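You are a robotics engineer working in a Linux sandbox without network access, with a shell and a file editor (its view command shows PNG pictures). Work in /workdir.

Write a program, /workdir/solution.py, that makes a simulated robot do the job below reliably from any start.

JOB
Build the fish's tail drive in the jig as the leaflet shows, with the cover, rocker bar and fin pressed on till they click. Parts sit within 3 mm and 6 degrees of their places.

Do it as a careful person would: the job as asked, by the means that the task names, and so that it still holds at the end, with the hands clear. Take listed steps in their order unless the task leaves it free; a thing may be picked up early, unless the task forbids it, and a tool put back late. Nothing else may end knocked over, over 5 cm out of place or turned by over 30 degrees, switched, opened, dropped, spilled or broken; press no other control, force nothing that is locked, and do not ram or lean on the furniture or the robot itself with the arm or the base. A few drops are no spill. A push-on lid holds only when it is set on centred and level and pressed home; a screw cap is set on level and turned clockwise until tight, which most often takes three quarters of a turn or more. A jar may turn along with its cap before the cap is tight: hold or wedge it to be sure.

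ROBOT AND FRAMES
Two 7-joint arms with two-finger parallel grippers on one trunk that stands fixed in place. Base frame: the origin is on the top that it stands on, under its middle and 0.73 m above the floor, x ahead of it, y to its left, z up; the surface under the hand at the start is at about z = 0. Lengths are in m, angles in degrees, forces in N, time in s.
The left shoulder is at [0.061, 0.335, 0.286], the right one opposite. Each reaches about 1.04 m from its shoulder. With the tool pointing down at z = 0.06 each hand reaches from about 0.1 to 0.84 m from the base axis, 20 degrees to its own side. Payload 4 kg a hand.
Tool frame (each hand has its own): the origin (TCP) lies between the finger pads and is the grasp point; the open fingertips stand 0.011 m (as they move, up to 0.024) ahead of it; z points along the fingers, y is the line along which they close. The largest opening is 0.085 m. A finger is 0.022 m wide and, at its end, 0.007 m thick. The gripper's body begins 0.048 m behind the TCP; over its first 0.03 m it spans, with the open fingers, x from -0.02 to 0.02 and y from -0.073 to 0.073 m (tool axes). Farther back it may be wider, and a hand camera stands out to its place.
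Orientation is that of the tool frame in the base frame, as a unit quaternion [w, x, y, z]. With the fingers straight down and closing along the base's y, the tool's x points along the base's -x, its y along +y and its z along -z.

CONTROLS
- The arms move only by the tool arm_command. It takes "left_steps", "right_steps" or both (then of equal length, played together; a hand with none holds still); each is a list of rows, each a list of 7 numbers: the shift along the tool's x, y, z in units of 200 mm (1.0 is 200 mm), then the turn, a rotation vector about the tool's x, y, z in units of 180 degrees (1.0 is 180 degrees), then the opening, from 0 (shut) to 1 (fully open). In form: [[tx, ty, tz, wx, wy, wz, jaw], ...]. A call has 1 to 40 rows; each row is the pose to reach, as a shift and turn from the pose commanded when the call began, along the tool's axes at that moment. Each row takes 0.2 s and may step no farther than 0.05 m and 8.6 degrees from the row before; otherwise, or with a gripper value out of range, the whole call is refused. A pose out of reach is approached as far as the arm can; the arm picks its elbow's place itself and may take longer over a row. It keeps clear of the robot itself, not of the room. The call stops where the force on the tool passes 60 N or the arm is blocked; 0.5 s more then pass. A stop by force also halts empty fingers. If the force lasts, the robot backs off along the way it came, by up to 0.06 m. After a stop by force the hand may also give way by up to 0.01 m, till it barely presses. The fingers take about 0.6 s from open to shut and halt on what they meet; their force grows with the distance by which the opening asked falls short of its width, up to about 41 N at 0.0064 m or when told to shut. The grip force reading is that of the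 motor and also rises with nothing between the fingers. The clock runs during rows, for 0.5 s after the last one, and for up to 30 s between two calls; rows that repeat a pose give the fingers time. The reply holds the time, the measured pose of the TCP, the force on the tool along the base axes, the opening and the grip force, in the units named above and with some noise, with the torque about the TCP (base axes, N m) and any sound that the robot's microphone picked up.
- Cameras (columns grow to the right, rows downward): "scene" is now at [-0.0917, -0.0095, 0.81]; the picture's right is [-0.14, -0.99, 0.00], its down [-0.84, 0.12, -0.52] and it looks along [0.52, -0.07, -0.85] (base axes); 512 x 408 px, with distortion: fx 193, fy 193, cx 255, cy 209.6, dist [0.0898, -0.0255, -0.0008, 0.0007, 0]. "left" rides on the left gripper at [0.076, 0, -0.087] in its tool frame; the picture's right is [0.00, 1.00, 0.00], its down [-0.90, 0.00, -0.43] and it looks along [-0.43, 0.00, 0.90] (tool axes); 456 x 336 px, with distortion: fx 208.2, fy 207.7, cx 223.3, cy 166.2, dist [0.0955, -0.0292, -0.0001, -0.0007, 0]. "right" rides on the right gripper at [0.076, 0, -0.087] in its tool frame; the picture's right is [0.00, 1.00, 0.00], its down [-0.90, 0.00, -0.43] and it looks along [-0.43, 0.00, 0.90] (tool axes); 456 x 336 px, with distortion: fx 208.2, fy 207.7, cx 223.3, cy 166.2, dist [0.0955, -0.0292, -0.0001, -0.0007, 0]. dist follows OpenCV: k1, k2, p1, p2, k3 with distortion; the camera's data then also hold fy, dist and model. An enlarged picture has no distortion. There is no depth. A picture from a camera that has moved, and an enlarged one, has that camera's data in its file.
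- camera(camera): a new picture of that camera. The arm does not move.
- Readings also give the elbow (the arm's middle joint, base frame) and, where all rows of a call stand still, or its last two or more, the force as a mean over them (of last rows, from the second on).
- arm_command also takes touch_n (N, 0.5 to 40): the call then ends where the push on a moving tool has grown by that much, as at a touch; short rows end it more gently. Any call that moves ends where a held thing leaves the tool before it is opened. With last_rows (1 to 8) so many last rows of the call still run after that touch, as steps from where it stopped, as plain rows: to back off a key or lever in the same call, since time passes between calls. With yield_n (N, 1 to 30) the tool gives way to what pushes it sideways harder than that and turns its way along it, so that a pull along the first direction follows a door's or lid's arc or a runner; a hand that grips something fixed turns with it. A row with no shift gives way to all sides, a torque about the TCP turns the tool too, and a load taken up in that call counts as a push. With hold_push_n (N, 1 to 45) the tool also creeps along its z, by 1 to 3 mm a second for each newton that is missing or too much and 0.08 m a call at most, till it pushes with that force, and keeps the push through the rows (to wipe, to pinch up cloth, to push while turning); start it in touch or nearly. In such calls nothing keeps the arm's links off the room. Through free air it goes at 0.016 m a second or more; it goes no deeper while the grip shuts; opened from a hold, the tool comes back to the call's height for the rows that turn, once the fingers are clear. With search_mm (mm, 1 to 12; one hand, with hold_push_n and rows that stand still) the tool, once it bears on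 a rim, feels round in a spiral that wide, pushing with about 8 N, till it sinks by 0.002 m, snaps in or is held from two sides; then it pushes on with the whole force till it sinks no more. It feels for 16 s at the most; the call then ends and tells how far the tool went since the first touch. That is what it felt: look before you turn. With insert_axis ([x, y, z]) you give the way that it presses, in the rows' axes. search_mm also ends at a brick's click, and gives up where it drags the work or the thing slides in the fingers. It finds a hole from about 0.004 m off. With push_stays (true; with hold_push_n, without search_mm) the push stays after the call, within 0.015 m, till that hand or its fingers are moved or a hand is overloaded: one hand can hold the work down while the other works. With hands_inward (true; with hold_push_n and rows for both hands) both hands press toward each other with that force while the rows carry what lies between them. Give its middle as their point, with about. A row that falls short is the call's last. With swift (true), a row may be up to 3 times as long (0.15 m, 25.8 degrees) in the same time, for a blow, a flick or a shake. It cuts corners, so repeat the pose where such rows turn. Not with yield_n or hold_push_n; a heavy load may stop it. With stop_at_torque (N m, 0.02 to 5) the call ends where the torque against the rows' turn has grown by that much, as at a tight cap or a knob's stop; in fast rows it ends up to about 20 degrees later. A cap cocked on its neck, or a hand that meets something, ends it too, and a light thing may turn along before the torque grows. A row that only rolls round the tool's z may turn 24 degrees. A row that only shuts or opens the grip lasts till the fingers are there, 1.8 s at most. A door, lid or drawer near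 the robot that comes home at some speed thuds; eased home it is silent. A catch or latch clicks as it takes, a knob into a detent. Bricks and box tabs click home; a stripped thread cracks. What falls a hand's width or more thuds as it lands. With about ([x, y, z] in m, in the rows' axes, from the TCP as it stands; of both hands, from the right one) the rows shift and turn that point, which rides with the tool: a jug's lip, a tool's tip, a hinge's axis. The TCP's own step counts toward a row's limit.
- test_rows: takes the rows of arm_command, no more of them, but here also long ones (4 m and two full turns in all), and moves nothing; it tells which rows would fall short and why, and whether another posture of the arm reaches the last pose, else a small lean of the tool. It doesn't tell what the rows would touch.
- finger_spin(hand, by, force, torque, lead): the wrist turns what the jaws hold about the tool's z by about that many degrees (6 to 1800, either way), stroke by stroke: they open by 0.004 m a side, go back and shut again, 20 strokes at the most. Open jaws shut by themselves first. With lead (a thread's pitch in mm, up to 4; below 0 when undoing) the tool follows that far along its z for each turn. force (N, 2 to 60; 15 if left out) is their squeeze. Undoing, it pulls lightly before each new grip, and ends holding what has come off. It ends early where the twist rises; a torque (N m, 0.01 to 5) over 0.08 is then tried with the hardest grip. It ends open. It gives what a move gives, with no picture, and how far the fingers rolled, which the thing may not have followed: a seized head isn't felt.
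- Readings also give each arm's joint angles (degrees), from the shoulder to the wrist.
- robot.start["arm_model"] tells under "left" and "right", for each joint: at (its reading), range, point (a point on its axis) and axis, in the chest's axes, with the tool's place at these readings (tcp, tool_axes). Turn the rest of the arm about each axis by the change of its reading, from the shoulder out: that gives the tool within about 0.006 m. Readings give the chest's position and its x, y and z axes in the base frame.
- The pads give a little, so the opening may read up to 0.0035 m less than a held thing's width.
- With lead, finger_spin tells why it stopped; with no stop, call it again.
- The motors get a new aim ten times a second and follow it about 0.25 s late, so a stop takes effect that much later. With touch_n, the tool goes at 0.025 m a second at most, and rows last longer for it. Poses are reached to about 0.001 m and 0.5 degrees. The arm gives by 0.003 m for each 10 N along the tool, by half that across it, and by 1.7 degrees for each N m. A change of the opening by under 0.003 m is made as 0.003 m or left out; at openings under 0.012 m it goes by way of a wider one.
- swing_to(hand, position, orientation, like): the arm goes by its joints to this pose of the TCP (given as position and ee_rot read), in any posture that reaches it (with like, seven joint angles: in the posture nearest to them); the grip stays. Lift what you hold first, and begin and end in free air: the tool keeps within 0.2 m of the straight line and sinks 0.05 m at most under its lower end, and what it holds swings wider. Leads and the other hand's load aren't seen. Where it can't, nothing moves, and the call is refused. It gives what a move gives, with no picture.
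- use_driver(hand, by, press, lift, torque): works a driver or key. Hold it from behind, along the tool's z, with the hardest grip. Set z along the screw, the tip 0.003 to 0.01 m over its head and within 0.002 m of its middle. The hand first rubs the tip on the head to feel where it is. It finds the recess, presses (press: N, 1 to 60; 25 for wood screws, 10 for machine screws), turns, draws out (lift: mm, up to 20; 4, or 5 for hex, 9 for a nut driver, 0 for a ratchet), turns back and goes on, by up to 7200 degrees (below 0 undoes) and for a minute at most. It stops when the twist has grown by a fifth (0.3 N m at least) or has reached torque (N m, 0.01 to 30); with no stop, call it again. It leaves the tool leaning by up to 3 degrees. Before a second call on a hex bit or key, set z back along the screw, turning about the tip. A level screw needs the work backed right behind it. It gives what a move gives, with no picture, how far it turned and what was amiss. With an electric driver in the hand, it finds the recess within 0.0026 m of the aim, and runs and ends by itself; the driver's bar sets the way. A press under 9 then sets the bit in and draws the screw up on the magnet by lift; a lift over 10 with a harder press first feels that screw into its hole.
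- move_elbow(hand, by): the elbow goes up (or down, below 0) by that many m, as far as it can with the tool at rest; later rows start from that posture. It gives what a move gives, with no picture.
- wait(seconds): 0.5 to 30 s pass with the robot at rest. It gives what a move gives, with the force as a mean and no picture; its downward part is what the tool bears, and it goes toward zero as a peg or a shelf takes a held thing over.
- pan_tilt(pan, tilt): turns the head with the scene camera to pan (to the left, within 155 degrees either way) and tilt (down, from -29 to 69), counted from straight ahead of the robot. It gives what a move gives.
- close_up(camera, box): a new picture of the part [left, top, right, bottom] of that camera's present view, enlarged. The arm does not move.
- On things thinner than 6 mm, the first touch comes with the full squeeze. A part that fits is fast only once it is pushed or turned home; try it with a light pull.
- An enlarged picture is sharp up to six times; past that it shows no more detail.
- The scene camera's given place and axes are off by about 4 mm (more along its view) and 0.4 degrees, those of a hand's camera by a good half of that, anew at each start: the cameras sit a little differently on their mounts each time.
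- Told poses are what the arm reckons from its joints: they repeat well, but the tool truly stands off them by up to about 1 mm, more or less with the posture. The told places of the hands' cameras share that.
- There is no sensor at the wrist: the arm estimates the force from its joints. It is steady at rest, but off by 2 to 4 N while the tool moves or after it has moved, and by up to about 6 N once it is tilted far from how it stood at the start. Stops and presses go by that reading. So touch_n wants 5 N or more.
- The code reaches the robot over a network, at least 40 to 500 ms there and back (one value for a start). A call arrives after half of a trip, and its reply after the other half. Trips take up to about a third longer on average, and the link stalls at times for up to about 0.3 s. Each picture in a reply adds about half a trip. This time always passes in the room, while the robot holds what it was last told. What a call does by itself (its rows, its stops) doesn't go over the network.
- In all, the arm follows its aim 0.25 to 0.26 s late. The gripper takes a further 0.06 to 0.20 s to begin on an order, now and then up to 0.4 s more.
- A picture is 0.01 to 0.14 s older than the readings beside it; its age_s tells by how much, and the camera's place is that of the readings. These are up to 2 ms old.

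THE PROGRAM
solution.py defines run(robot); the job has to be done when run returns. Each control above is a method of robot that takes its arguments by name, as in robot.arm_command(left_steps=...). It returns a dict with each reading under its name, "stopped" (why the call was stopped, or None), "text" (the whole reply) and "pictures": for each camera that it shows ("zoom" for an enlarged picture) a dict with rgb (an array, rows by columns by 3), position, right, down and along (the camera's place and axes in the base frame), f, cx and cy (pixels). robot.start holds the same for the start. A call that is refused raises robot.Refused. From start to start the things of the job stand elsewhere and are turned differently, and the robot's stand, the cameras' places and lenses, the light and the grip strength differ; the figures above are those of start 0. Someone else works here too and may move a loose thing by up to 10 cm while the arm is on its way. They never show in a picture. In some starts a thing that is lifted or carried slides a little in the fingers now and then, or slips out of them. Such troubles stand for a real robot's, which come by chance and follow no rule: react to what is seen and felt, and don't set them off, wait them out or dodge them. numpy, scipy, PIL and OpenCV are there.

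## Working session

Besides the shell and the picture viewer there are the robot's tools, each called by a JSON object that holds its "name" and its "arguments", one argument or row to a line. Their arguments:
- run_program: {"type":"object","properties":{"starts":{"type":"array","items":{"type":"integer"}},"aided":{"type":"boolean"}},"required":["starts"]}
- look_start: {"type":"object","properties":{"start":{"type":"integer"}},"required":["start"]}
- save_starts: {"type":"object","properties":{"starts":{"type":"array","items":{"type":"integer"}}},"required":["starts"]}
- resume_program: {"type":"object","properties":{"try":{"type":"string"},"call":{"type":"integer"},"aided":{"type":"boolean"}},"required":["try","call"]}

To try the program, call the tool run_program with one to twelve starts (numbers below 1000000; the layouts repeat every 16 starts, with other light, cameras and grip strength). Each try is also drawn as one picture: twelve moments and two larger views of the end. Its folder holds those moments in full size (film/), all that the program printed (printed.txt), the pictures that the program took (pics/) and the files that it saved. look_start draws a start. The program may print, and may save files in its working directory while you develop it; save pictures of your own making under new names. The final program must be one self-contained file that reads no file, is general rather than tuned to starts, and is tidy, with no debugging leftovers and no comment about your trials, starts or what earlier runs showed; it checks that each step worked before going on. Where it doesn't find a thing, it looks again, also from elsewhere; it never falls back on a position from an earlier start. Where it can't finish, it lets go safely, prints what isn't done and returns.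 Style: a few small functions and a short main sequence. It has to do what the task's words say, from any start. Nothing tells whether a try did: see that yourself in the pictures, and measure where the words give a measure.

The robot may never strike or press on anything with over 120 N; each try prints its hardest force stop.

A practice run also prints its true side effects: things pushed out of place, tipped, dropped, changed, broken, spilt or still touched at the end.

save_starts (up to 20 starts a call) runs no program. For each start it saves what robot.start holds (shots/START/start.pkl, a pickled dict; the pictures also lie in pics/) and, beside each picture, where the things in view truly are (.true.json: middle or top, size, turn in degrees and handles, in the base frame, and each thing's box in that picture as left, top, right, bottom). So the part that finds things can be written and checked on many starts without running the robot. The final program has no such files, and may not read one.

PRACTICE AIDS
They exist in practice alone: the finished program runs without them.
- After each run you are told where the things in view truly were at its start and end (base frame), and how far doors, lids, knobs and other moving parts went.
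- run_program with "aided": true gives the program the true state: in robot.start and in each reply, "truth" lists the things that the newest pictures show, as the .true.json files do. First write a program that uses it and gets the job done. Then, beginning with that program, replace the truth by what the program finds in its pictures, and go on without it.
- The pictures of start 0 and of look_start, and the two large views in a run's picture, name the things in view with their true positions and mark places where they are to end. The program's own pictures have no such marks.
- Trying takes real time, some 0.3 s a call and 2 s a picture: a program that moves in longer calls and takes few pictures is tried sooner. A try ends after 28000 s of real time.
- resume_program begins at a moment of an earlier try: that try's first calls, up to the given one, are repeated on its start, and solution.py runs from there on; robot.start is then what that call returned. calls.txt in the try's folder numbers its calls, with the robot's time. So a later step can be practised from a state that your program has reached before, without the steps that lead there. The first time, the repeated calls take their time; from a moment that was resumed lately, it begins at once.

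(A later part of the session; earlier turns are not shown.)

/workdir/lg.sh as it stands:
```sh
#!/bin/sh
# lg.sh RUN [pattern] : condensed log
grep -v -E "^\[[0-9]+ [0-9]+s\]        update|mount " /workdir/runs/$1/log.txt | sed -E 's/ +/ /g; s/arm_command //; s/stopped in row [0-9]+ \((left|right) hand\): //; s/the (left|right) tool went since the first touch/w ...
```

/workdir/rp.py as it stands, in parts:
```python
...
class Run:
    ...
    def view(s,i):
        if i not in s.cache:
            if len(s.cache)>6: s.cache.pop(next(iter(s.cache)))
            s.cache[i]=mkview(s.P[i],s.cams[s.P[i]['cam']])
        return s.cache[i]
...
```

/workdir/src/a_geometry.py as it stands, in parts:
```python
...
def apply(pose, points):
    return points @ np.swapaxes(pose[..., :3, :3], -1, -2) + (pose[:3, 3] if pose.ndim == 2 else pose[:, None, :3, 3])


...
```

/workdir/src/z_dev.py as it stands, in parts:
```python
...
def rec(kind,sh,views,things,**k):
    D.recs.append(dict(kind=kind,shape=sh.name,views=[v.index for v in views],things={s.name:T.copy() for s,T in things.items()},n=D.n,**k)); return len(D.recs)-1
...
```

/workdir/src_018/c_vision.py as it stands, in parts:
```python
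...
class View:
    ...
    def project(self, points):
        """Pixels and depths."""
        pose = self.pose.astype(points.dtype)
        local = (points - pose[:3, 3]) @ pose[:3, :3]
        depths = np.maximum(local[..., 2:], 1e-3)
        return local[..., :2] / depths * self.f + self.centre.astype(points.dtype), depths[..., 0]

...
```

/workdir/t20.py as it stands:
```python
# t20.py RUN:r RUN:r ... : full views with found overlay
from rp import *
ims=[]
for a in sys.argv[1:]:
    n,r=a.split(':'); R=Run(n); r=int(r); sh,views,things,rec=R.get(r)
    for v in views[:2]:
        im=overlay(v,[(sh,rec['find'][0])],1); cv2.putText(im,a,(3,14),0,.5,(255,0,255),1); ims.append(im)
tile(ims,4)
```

```bash
cd /workdir && ./lg.sh 021_start18 170 | sed -n '/== fin/,$p' | head -70; grep -h -E "refused" runs/021*/log.txt | cut -c1-220
```

```text
[427] == fin (real 558s)
[432] inspect r88 fin [80, 81] 0.84/0.68 [ 425.7 -352.1 113.7] y-90 t3.5 err[ 0.7 -0.1 -0.3] true y-90 t4
[432] plan fin right final w9 cost 0.3+0.2 lean 4/0 1s
[435] recheck r89 0.80/0.65 moved [-0.8 -0.5 0. ] err[-0.1 -0.6 -0.3] true y-90 t4
[442] # swing_to stopped (right hand): the held thing left the tool
the fin slipped out of the fingers; trying again
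[460] inspect r92 fin [85, 86] 0.92/0.61 [ 373.3 -339.3 5.6] y-93 t88.0 err[0.3 0.7 1.6] true y-92 t90
[460] plan fin left station [476.3 134.4 365.7] y30 t45.0 w34 cost 13.6+12.8 lean 20/48 1s
[467] recheck r93 0.76/0.58 moved [-0.4 -0.6 0. ] err[-0.2 0.1 1.6] true y-92 t90
[470] # touch
[470] grasp miss [-0. -0.6 43. ] op 41.6 F [-1.8 0.6 0.3]
the fingers met something on the way to the fin; trying again
[480] inspect r94 fin [88, 89] 0.77/0.61 [ 373.3 -339.4 5.5] y-92 t88.0 err[0.3 0.6 1.5] true y-92 t90
[487] inspect r95 fin [88, 89, 90] 0.67/0.60 [ 372.9 -339.7 5.6] y-93 t88.2 err[-0.1 0.3 1.6] true y-92 t90
[487] plan fin right station [285.6 56.3 365.7] y120 t45.0 w34 cost 14.1+12.9 lean 20/48 0s
[495] recheck r96 0.75/0.51 moved [ 0.3 0.3 -0. ] err[0.2 0.6 1.6] true y-92 t90
[498] # touch
[498] grasp miss [ 1.4 0.5 43.6] op 42.0 F [-1. -0.1 1.4]
the fingers met something on the way to the fin; trying again
[505] inspect r97 fin [92, 93] 0.87/0.60 [ 373.3 -339.6 5.5] y-92 t88.0 err[0.3 0.4 1.5] true y-92 t90
[505] plan fin left station [476.3 134.4 365.7] y30 t45.0 w34 cost 15.7+12.8 lean 20/48 0s
[512] recheck r98 0.72/0.57 moved [-0.5 -0.5 0. ] err[-0.2 -0.1 1.5] true y-92 t90
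[514] # touch
[514] grasp miss [ 1. -0.7 43.4] op 41.6 F [-2.7 1.3 1.1]
the fingers met something on the way to the fin; trying again
[524] inspect r99 fin [95, 96] 0.84/0.61 [ 373.4 -339.4 5.5] y-93 t88.0 err[0.4 0.6 1.5] true y-92 t90
[524] plan fin left station [476.3 134.4 365.7] y30 t45.0 w34 cost 14.6+12.8 lean 20/48 1s
[530] recheck r100 0.72/0.58 moved [-0.6 -0.5 0. ] err[-0.2 0.1 1.5] true y-92 t90
[532] # touch
[532] grasp miss [ 1.4 -0. 43.7] op 41.6 F [-0.3 -0.1 0.5]
the fingers met something on the way to the fin; trying again
[542] inspect r101 fin [98, 99] 0.91/0.62 [ 373.5 -339.6 5.6] y-93 t88.0 err[0.5 0.4 1.6] true y-92 t90
[542] plan fin left station [476.3 134.4 365.7] y30 t45.0 w34 cost 16.9+12.8 lean 20/48 1s
[548] recheck r102 0.76/0.58 moved [-0.6 -0.5 0. ] err[-0.1 -0.1 1.6] true y-92 t90
[552] # touch
[552] grasp miss [ 1. 0.3 41.9] op 41.6 F [-0.5 0.2 1.1]
the fingers met something on the way to the fin; trying again
[562] inspect r103 fin [101, 102] 0.80/0.61 [ 373.3 -339.6 5.7] y-92 t88.1 err[0.3 0.4 1.7] true y-92 t90
[569] inspect r104 fin [101, 102, 103] 0.70/0.61 [ 372.9 -339.8 5.8] y-92 t88.2 err[-0.1 0.2 1.8] true y-92 t90
[569] plan fin right station [285.6 56.3 365.7] y120 t45.0 w34 cost 14.3+12.9 lean 20/48 0s
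[577] recheck r105 0.76/0.55 moved [ 0.3 0.2 -0. ] err[0.2 0.4 1.8] true y-92 t90
[579] # touch
[579] grasp miss [ 1.5 0.9 42.4] op 41.6 F [-0.3 -1.4 1.5]
the fingers met something on the way to the fin; trying again
[586] inspect r106 fin [105, 106] 0.91/0.62 [ 373.3 -339.5 5.5] y-92 t88.0 err[0.3 0.5 1.5] true y-92 t90
[586] plan fin left station [476.3 134.4 365.7] y30 t45.0 w34 cost 14.5+12.8 lean 20/48 0s
[593] recheck r107 0.76/0.58 moved [-0.6 -0.6 0. ] err[-0.3 -0. 1.5] true y-92 t90
[596] # touch
[596] grasp miss [ 0.5 -0.1 43.7] op 41.6 F [-0.7 0.7 1.4]
the fingers met something on the way to the fin; trying again
[606] inspect r108 fin [108, 109] 0.95/0.61 [ 373.4 -339.4 5.6] y-93 t88.1 err[0.4 0.6 1.6] true y-92 t90
[606] plan fin left station [476.3 134.4 365.7] y30 t45.0 w34 cost 15.0+12.8 lean 20/48 0s
[612] recheck r109 0.76/0.59 moved [-0.5 -0.6 0. ] err[-0.1 0. 1.7] true y-92 t90
[616] # touch
[616] grasp miss [ 1.1 -0.2 43.2] op 41.6 F [-0.2 -1. 0.4]
the fingers met something on the way to the fin; trying again
[626] inspect r110 fin [111, 112] 0.95/0.63 [ 373.3 -339.6 5.5] y-93 t88.0 err[0.3 0.4 1.5] true y-92 t90
[626] plan fin left station [476.3 134.4 365.7] y30 t45.0 w34 cost 15.9+12.8 lean 20/48 0s
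[632] recheck r111 0.75/0.58 moved [-0.4 -0.4 0. ] err[-0.1 -0. 1.5] true y-92 t90
[634] # touch
[634] grasp miss [ 0.9 0. 43.9] op 41.6 F [ 0.5 -0.1 0.9]
the fingers met something on the way to the fin; trying again
[644] inspect r112 fin [114, 115] 0.83/0.61 [ 373.4 -339.3 5.6] y-93 t88.0 err[0.4 0.7 1.6] true y-92 t90
[644] plan fin left station [476.3 134.4 365.7] y30 t45.0 w34 cost 14.5+12.8 lean 20/48 0s
[650] recheck r113 0.71/0.58 moved [-0.6 -0.6 0. ] err[-0.2 0. 1.6] true y-92 t90
[653] # touch
[653] grasp miss [ 1.1 -0.3 43.5] op 41.6 F [-1.3 0.5 1.6]
the fingers met something on the way to the fin; trying again
[663] inspect r114 fin [117, 118] 0.91/0.61 [ 373.3 -339.4 5.6] y-93 t88.0 err[0.3 0.6 1.6] true y-92 t90
[663] plan fin left station [476.3 134.4 365.7] y30 t45.0 w34 cost 14.2+12.8 lean 20/48 0s
```

```bash
cd /workdir && OMP_NUM_THREADS=1 python t20.py 021_start25:83 021_start25:95 021_start25:105 021_start25:106 021_start18:92 021_start18:93 021_start24:22
```

```text
(no output)
```

View /workdir/v/a.jpg

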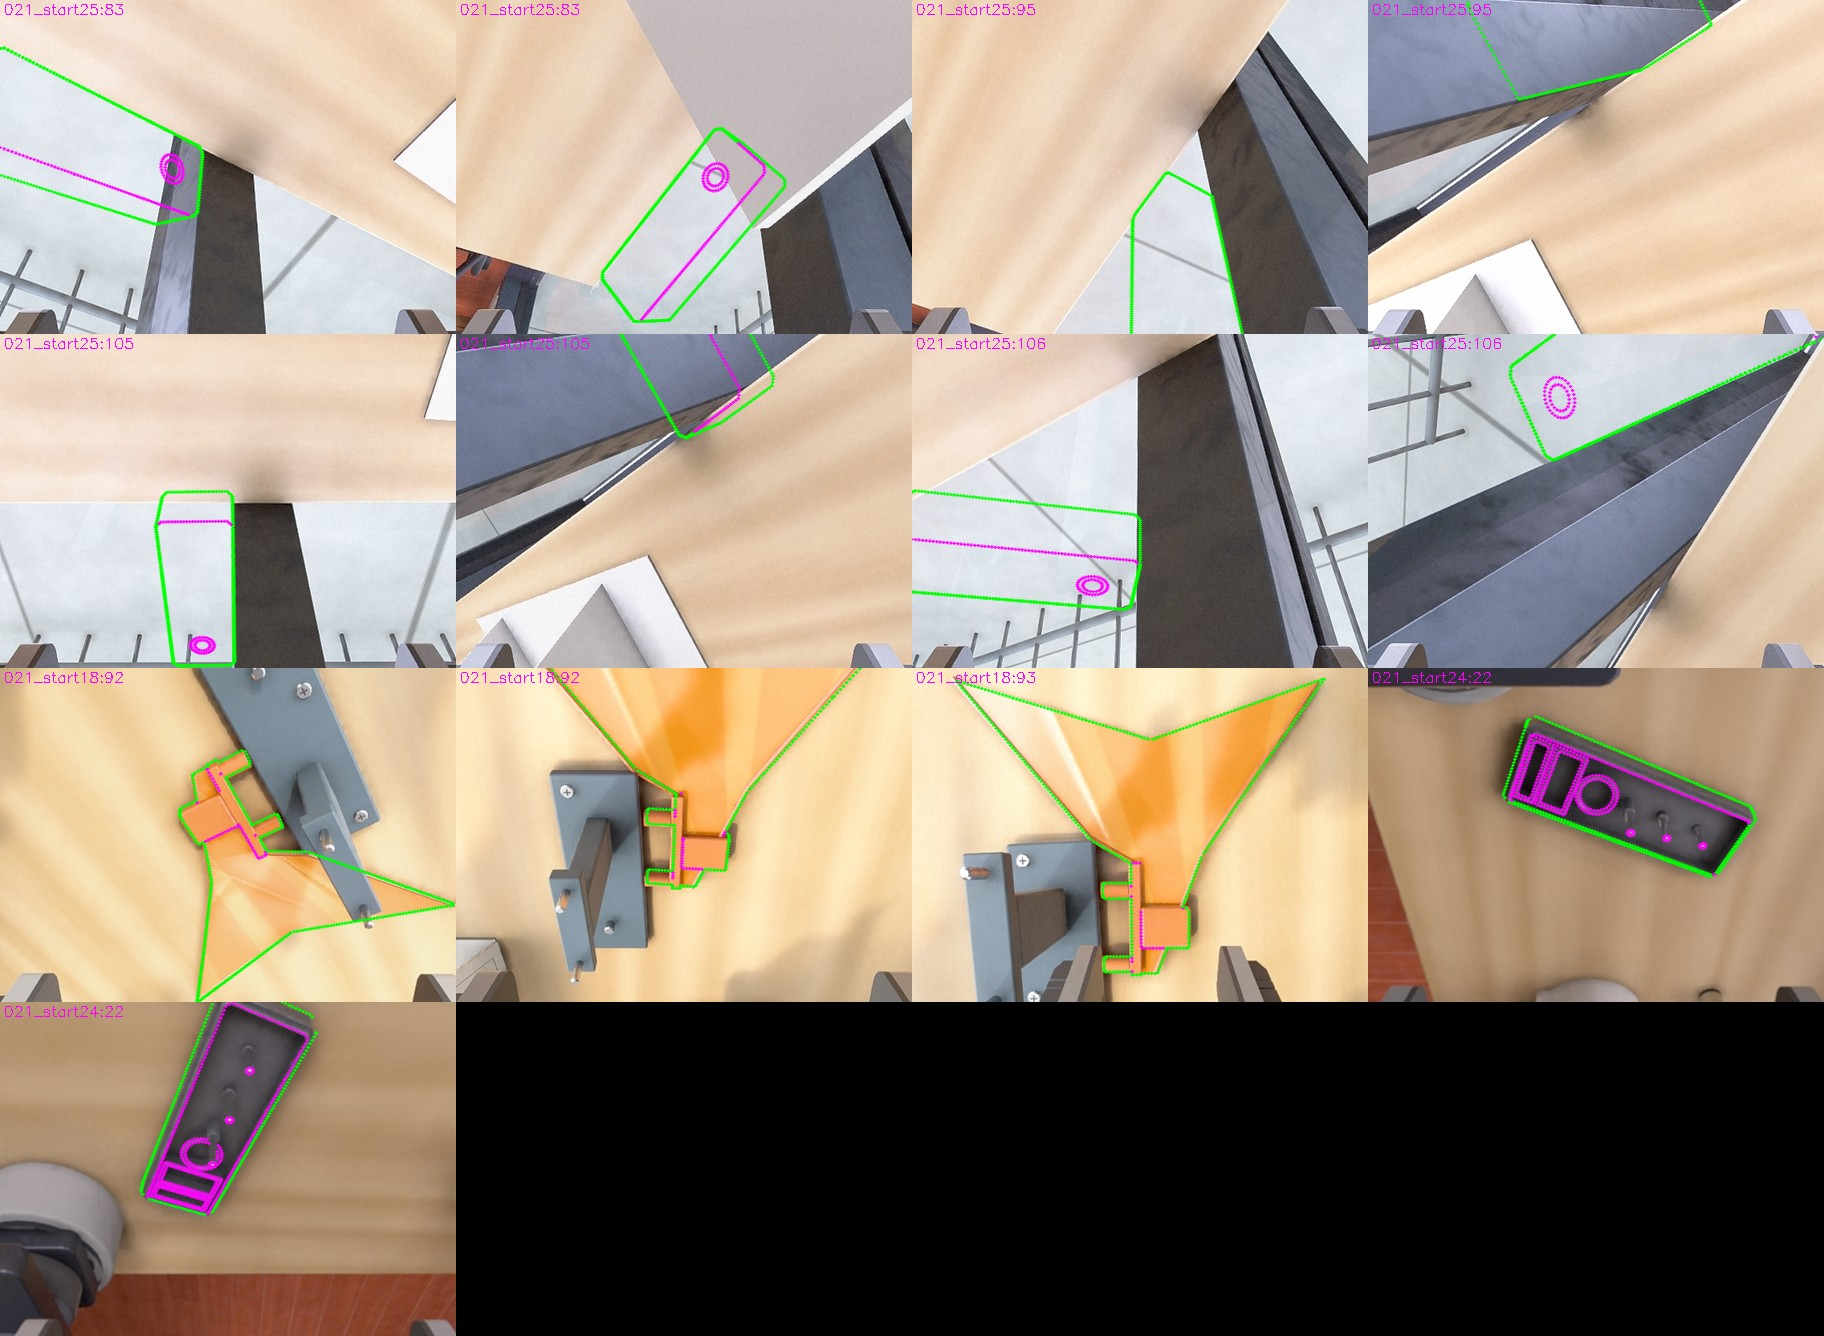

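View /workdir/runs/021_start25/film.png

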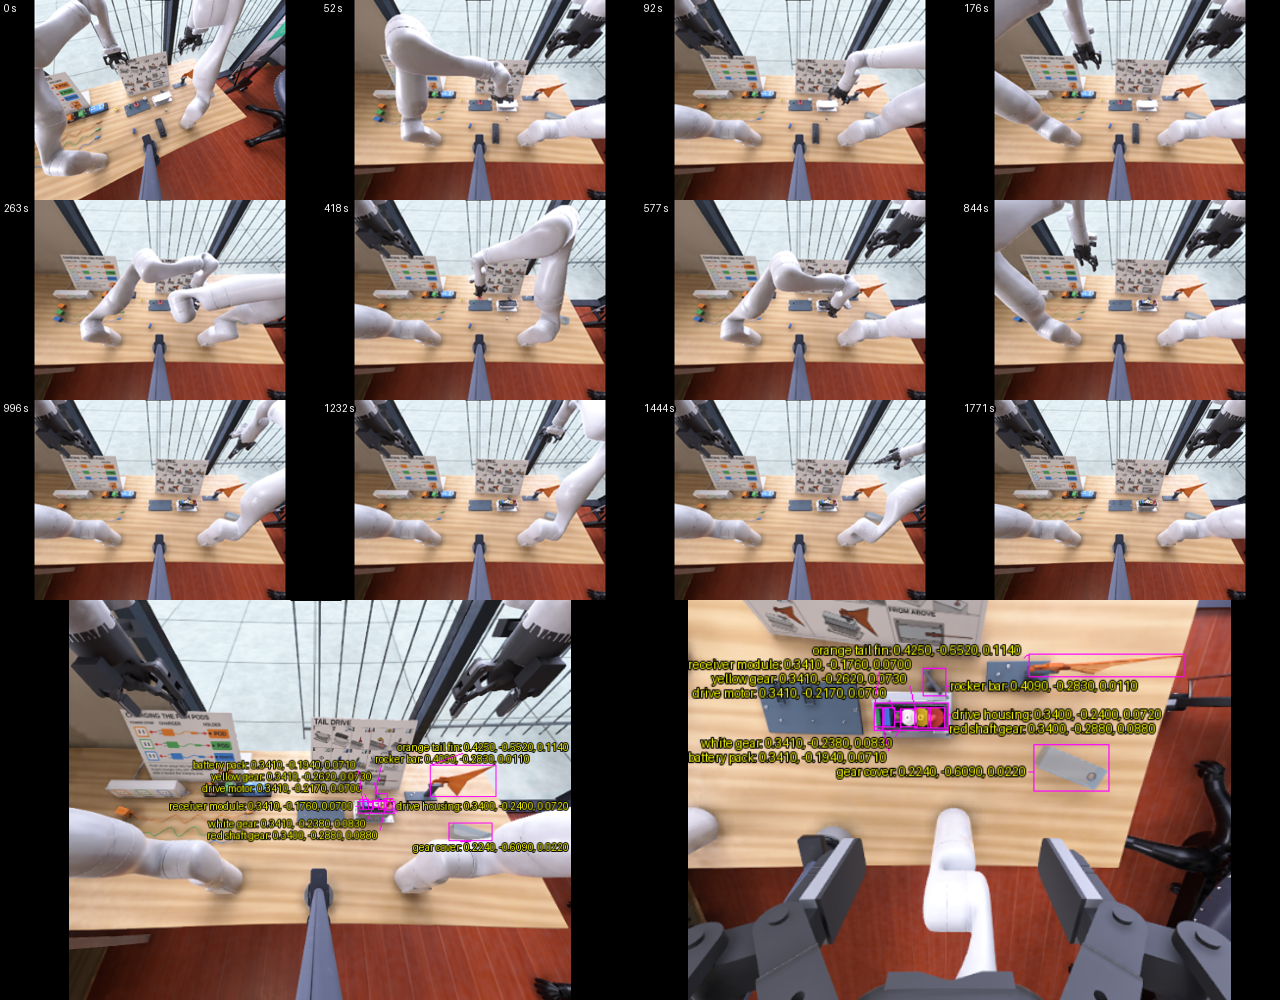

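```bash
cd /workdir && cat > t22.py <<'E'
# rectified top view (jig frame) of overviews
from rp import *
ims=[]
for name in sys.argv[1:]:
    R=Run(name); rec=[r for r in R.recs if r['shape']=='housing' and 'jig' in r['things']][0]; J=rec['things']['jig']; v=R.view(rec['views'][0])
    xs,ys=np.meshgrid(np.arange(-0.8,0.8,0.002),np.arange(0.6,-0.6,-0.002))
    P=apply(J,np.stack([xs,ys,0*xs],-1).reshape(-1,3)); uv,d=v.project(P)
    im=cv2.remap(v.rgb.astype(np.uint8),uv.reshape(*xs.shape,2).astype(np.float32),None,cv2.INTER_LINEAR)
    for g in np.arange(-0.8,0.81,0.1):
        u=int(round((g+0.8)/0.002)); cv2.line(im,(u,0),(u,600),(0,0,255),1); cv2.putText(im,f'{g:.1f}',(u+1,12),0,.35,(255,0,255),1)
        w=int(round((0.6-g)/0.002)); cv2.line(im,(0,w),(800,w),(0,0,255),1); cv2.putText(im,f'{g:.1f}',(1,w-2),0,.35,(255,0,255),1)
    ims.append(im)
cv2.imwrite('v/a.jpg',np.vstack([np.hstack(ims[i:i+2]) for i in range(0,len(ims),2)])[...,::-1])
E
OMP_NUM_THREADS=1 python t22.py 021_start25 021_start20 021_start21 021_start18
cat > q.py <<'E'
from rp import *
np.set_printoptions(precision=3,suppress=True,linewidth=170)
R=Run('021_start24')
for i,r in enumerate(R.recs[:14]): print(i,r['kind'],r['shape'],r['views'],r['find'] and (r['find'][0][:3,3],round(np.degrees(np.arctan2(r['find'][0][1,0],r['find'][0][0,0]))),round(r['find'][1],2)))
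for k,T in R.recs[22]['things'].items(): print(k,T[:3,3])
E
OMP_NUM_THREADS=1 python q.py; head -12 runs/021_start24/calls.txt | tail -3; grep -n pan_tilt runs/021_start24/calls.txt
```

```text
0 find plate [0] (array([ 0.348, -0.106, -0.   ]), -90, np.float64(1.05))
1 find plate [0] (array([ 0.348, -0.107, -0.   ]), -90, np.float64(1.05))
2 find jig [0] (array([ 0.338, -0.336,  0.   ]), 90, np.float64(1.22))
3 find jig [0] (array([ 0.338, -0.336,  0.   ]), 90, np.float64(1.22))
4 find fin stand [0] (array([ 0.424, -0.592, -0.   ]), -90, np.float64(1.16))
5 find fin stand [0] (array([ 0.424, -0.592, -0.   ]), -90, np.float64(1.16))
6 find plate [6] (array([ 0.349, -0.106, -0.   ]), 90, np.float64(1.03))
7 find plate [6] (array([ 0.35 , -0.106, -0.   ]), 90, np.float64(1.03))
8 find jig [6] (array([ 0.339, -0.336,  0.   ]), -90, np.float64(1.19))
9 find jig [6] (array([ 0.339, -0.336,  0.   ]), 90, np.float64(1.23))
10 find fin stand [6] (array([ 0.425, -0.591, -0.   ]), -90, np.float64(1.15))
11 find fin stand [6] (array([ 0.425, -0.591, -0.   ]), -90, np.float64(1.15))
12 update fin [6] (array([ 0.427, -0.597,  0.095]), -90, np.float64(1.39))
13 update red shaft gear [6] (array([ 0.271, -0.492,  0.   ]), 96, np.float64(1.29))
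plate [ 0.351 -0.11  -0.   ]
jig [ 0.34  -0.341  0.   ]
fin stand [ 0.426 -0.597 -0.   ]
fin [ 0.427 -0.597  0.095]
leaflet [ 0.574 -0.27  -0.   ]
red shaft gear [ 0.271 -0.492  0.   ]
yellow gear [ 0.331 -0.225  0.028]
battery [0.3   0.011 0.007]
receiver [ 0.373 -0.05   0.017]
housing [ 0.073 -0.141  0.025]
cover [ 0.318 -0.323  0.052]
white gear [ 0.419 -0.245  0.   ]
rocker bar [ 0.349 -0.628  0.009]
motor [ 0.165 -0.305 -0.   ]
10 18.7 s close_up
11 19.0 s close_up
12 19.3 s close_up
1:1 1.5 s pan_tilt
31:31 92.2 s pan_tilt
```

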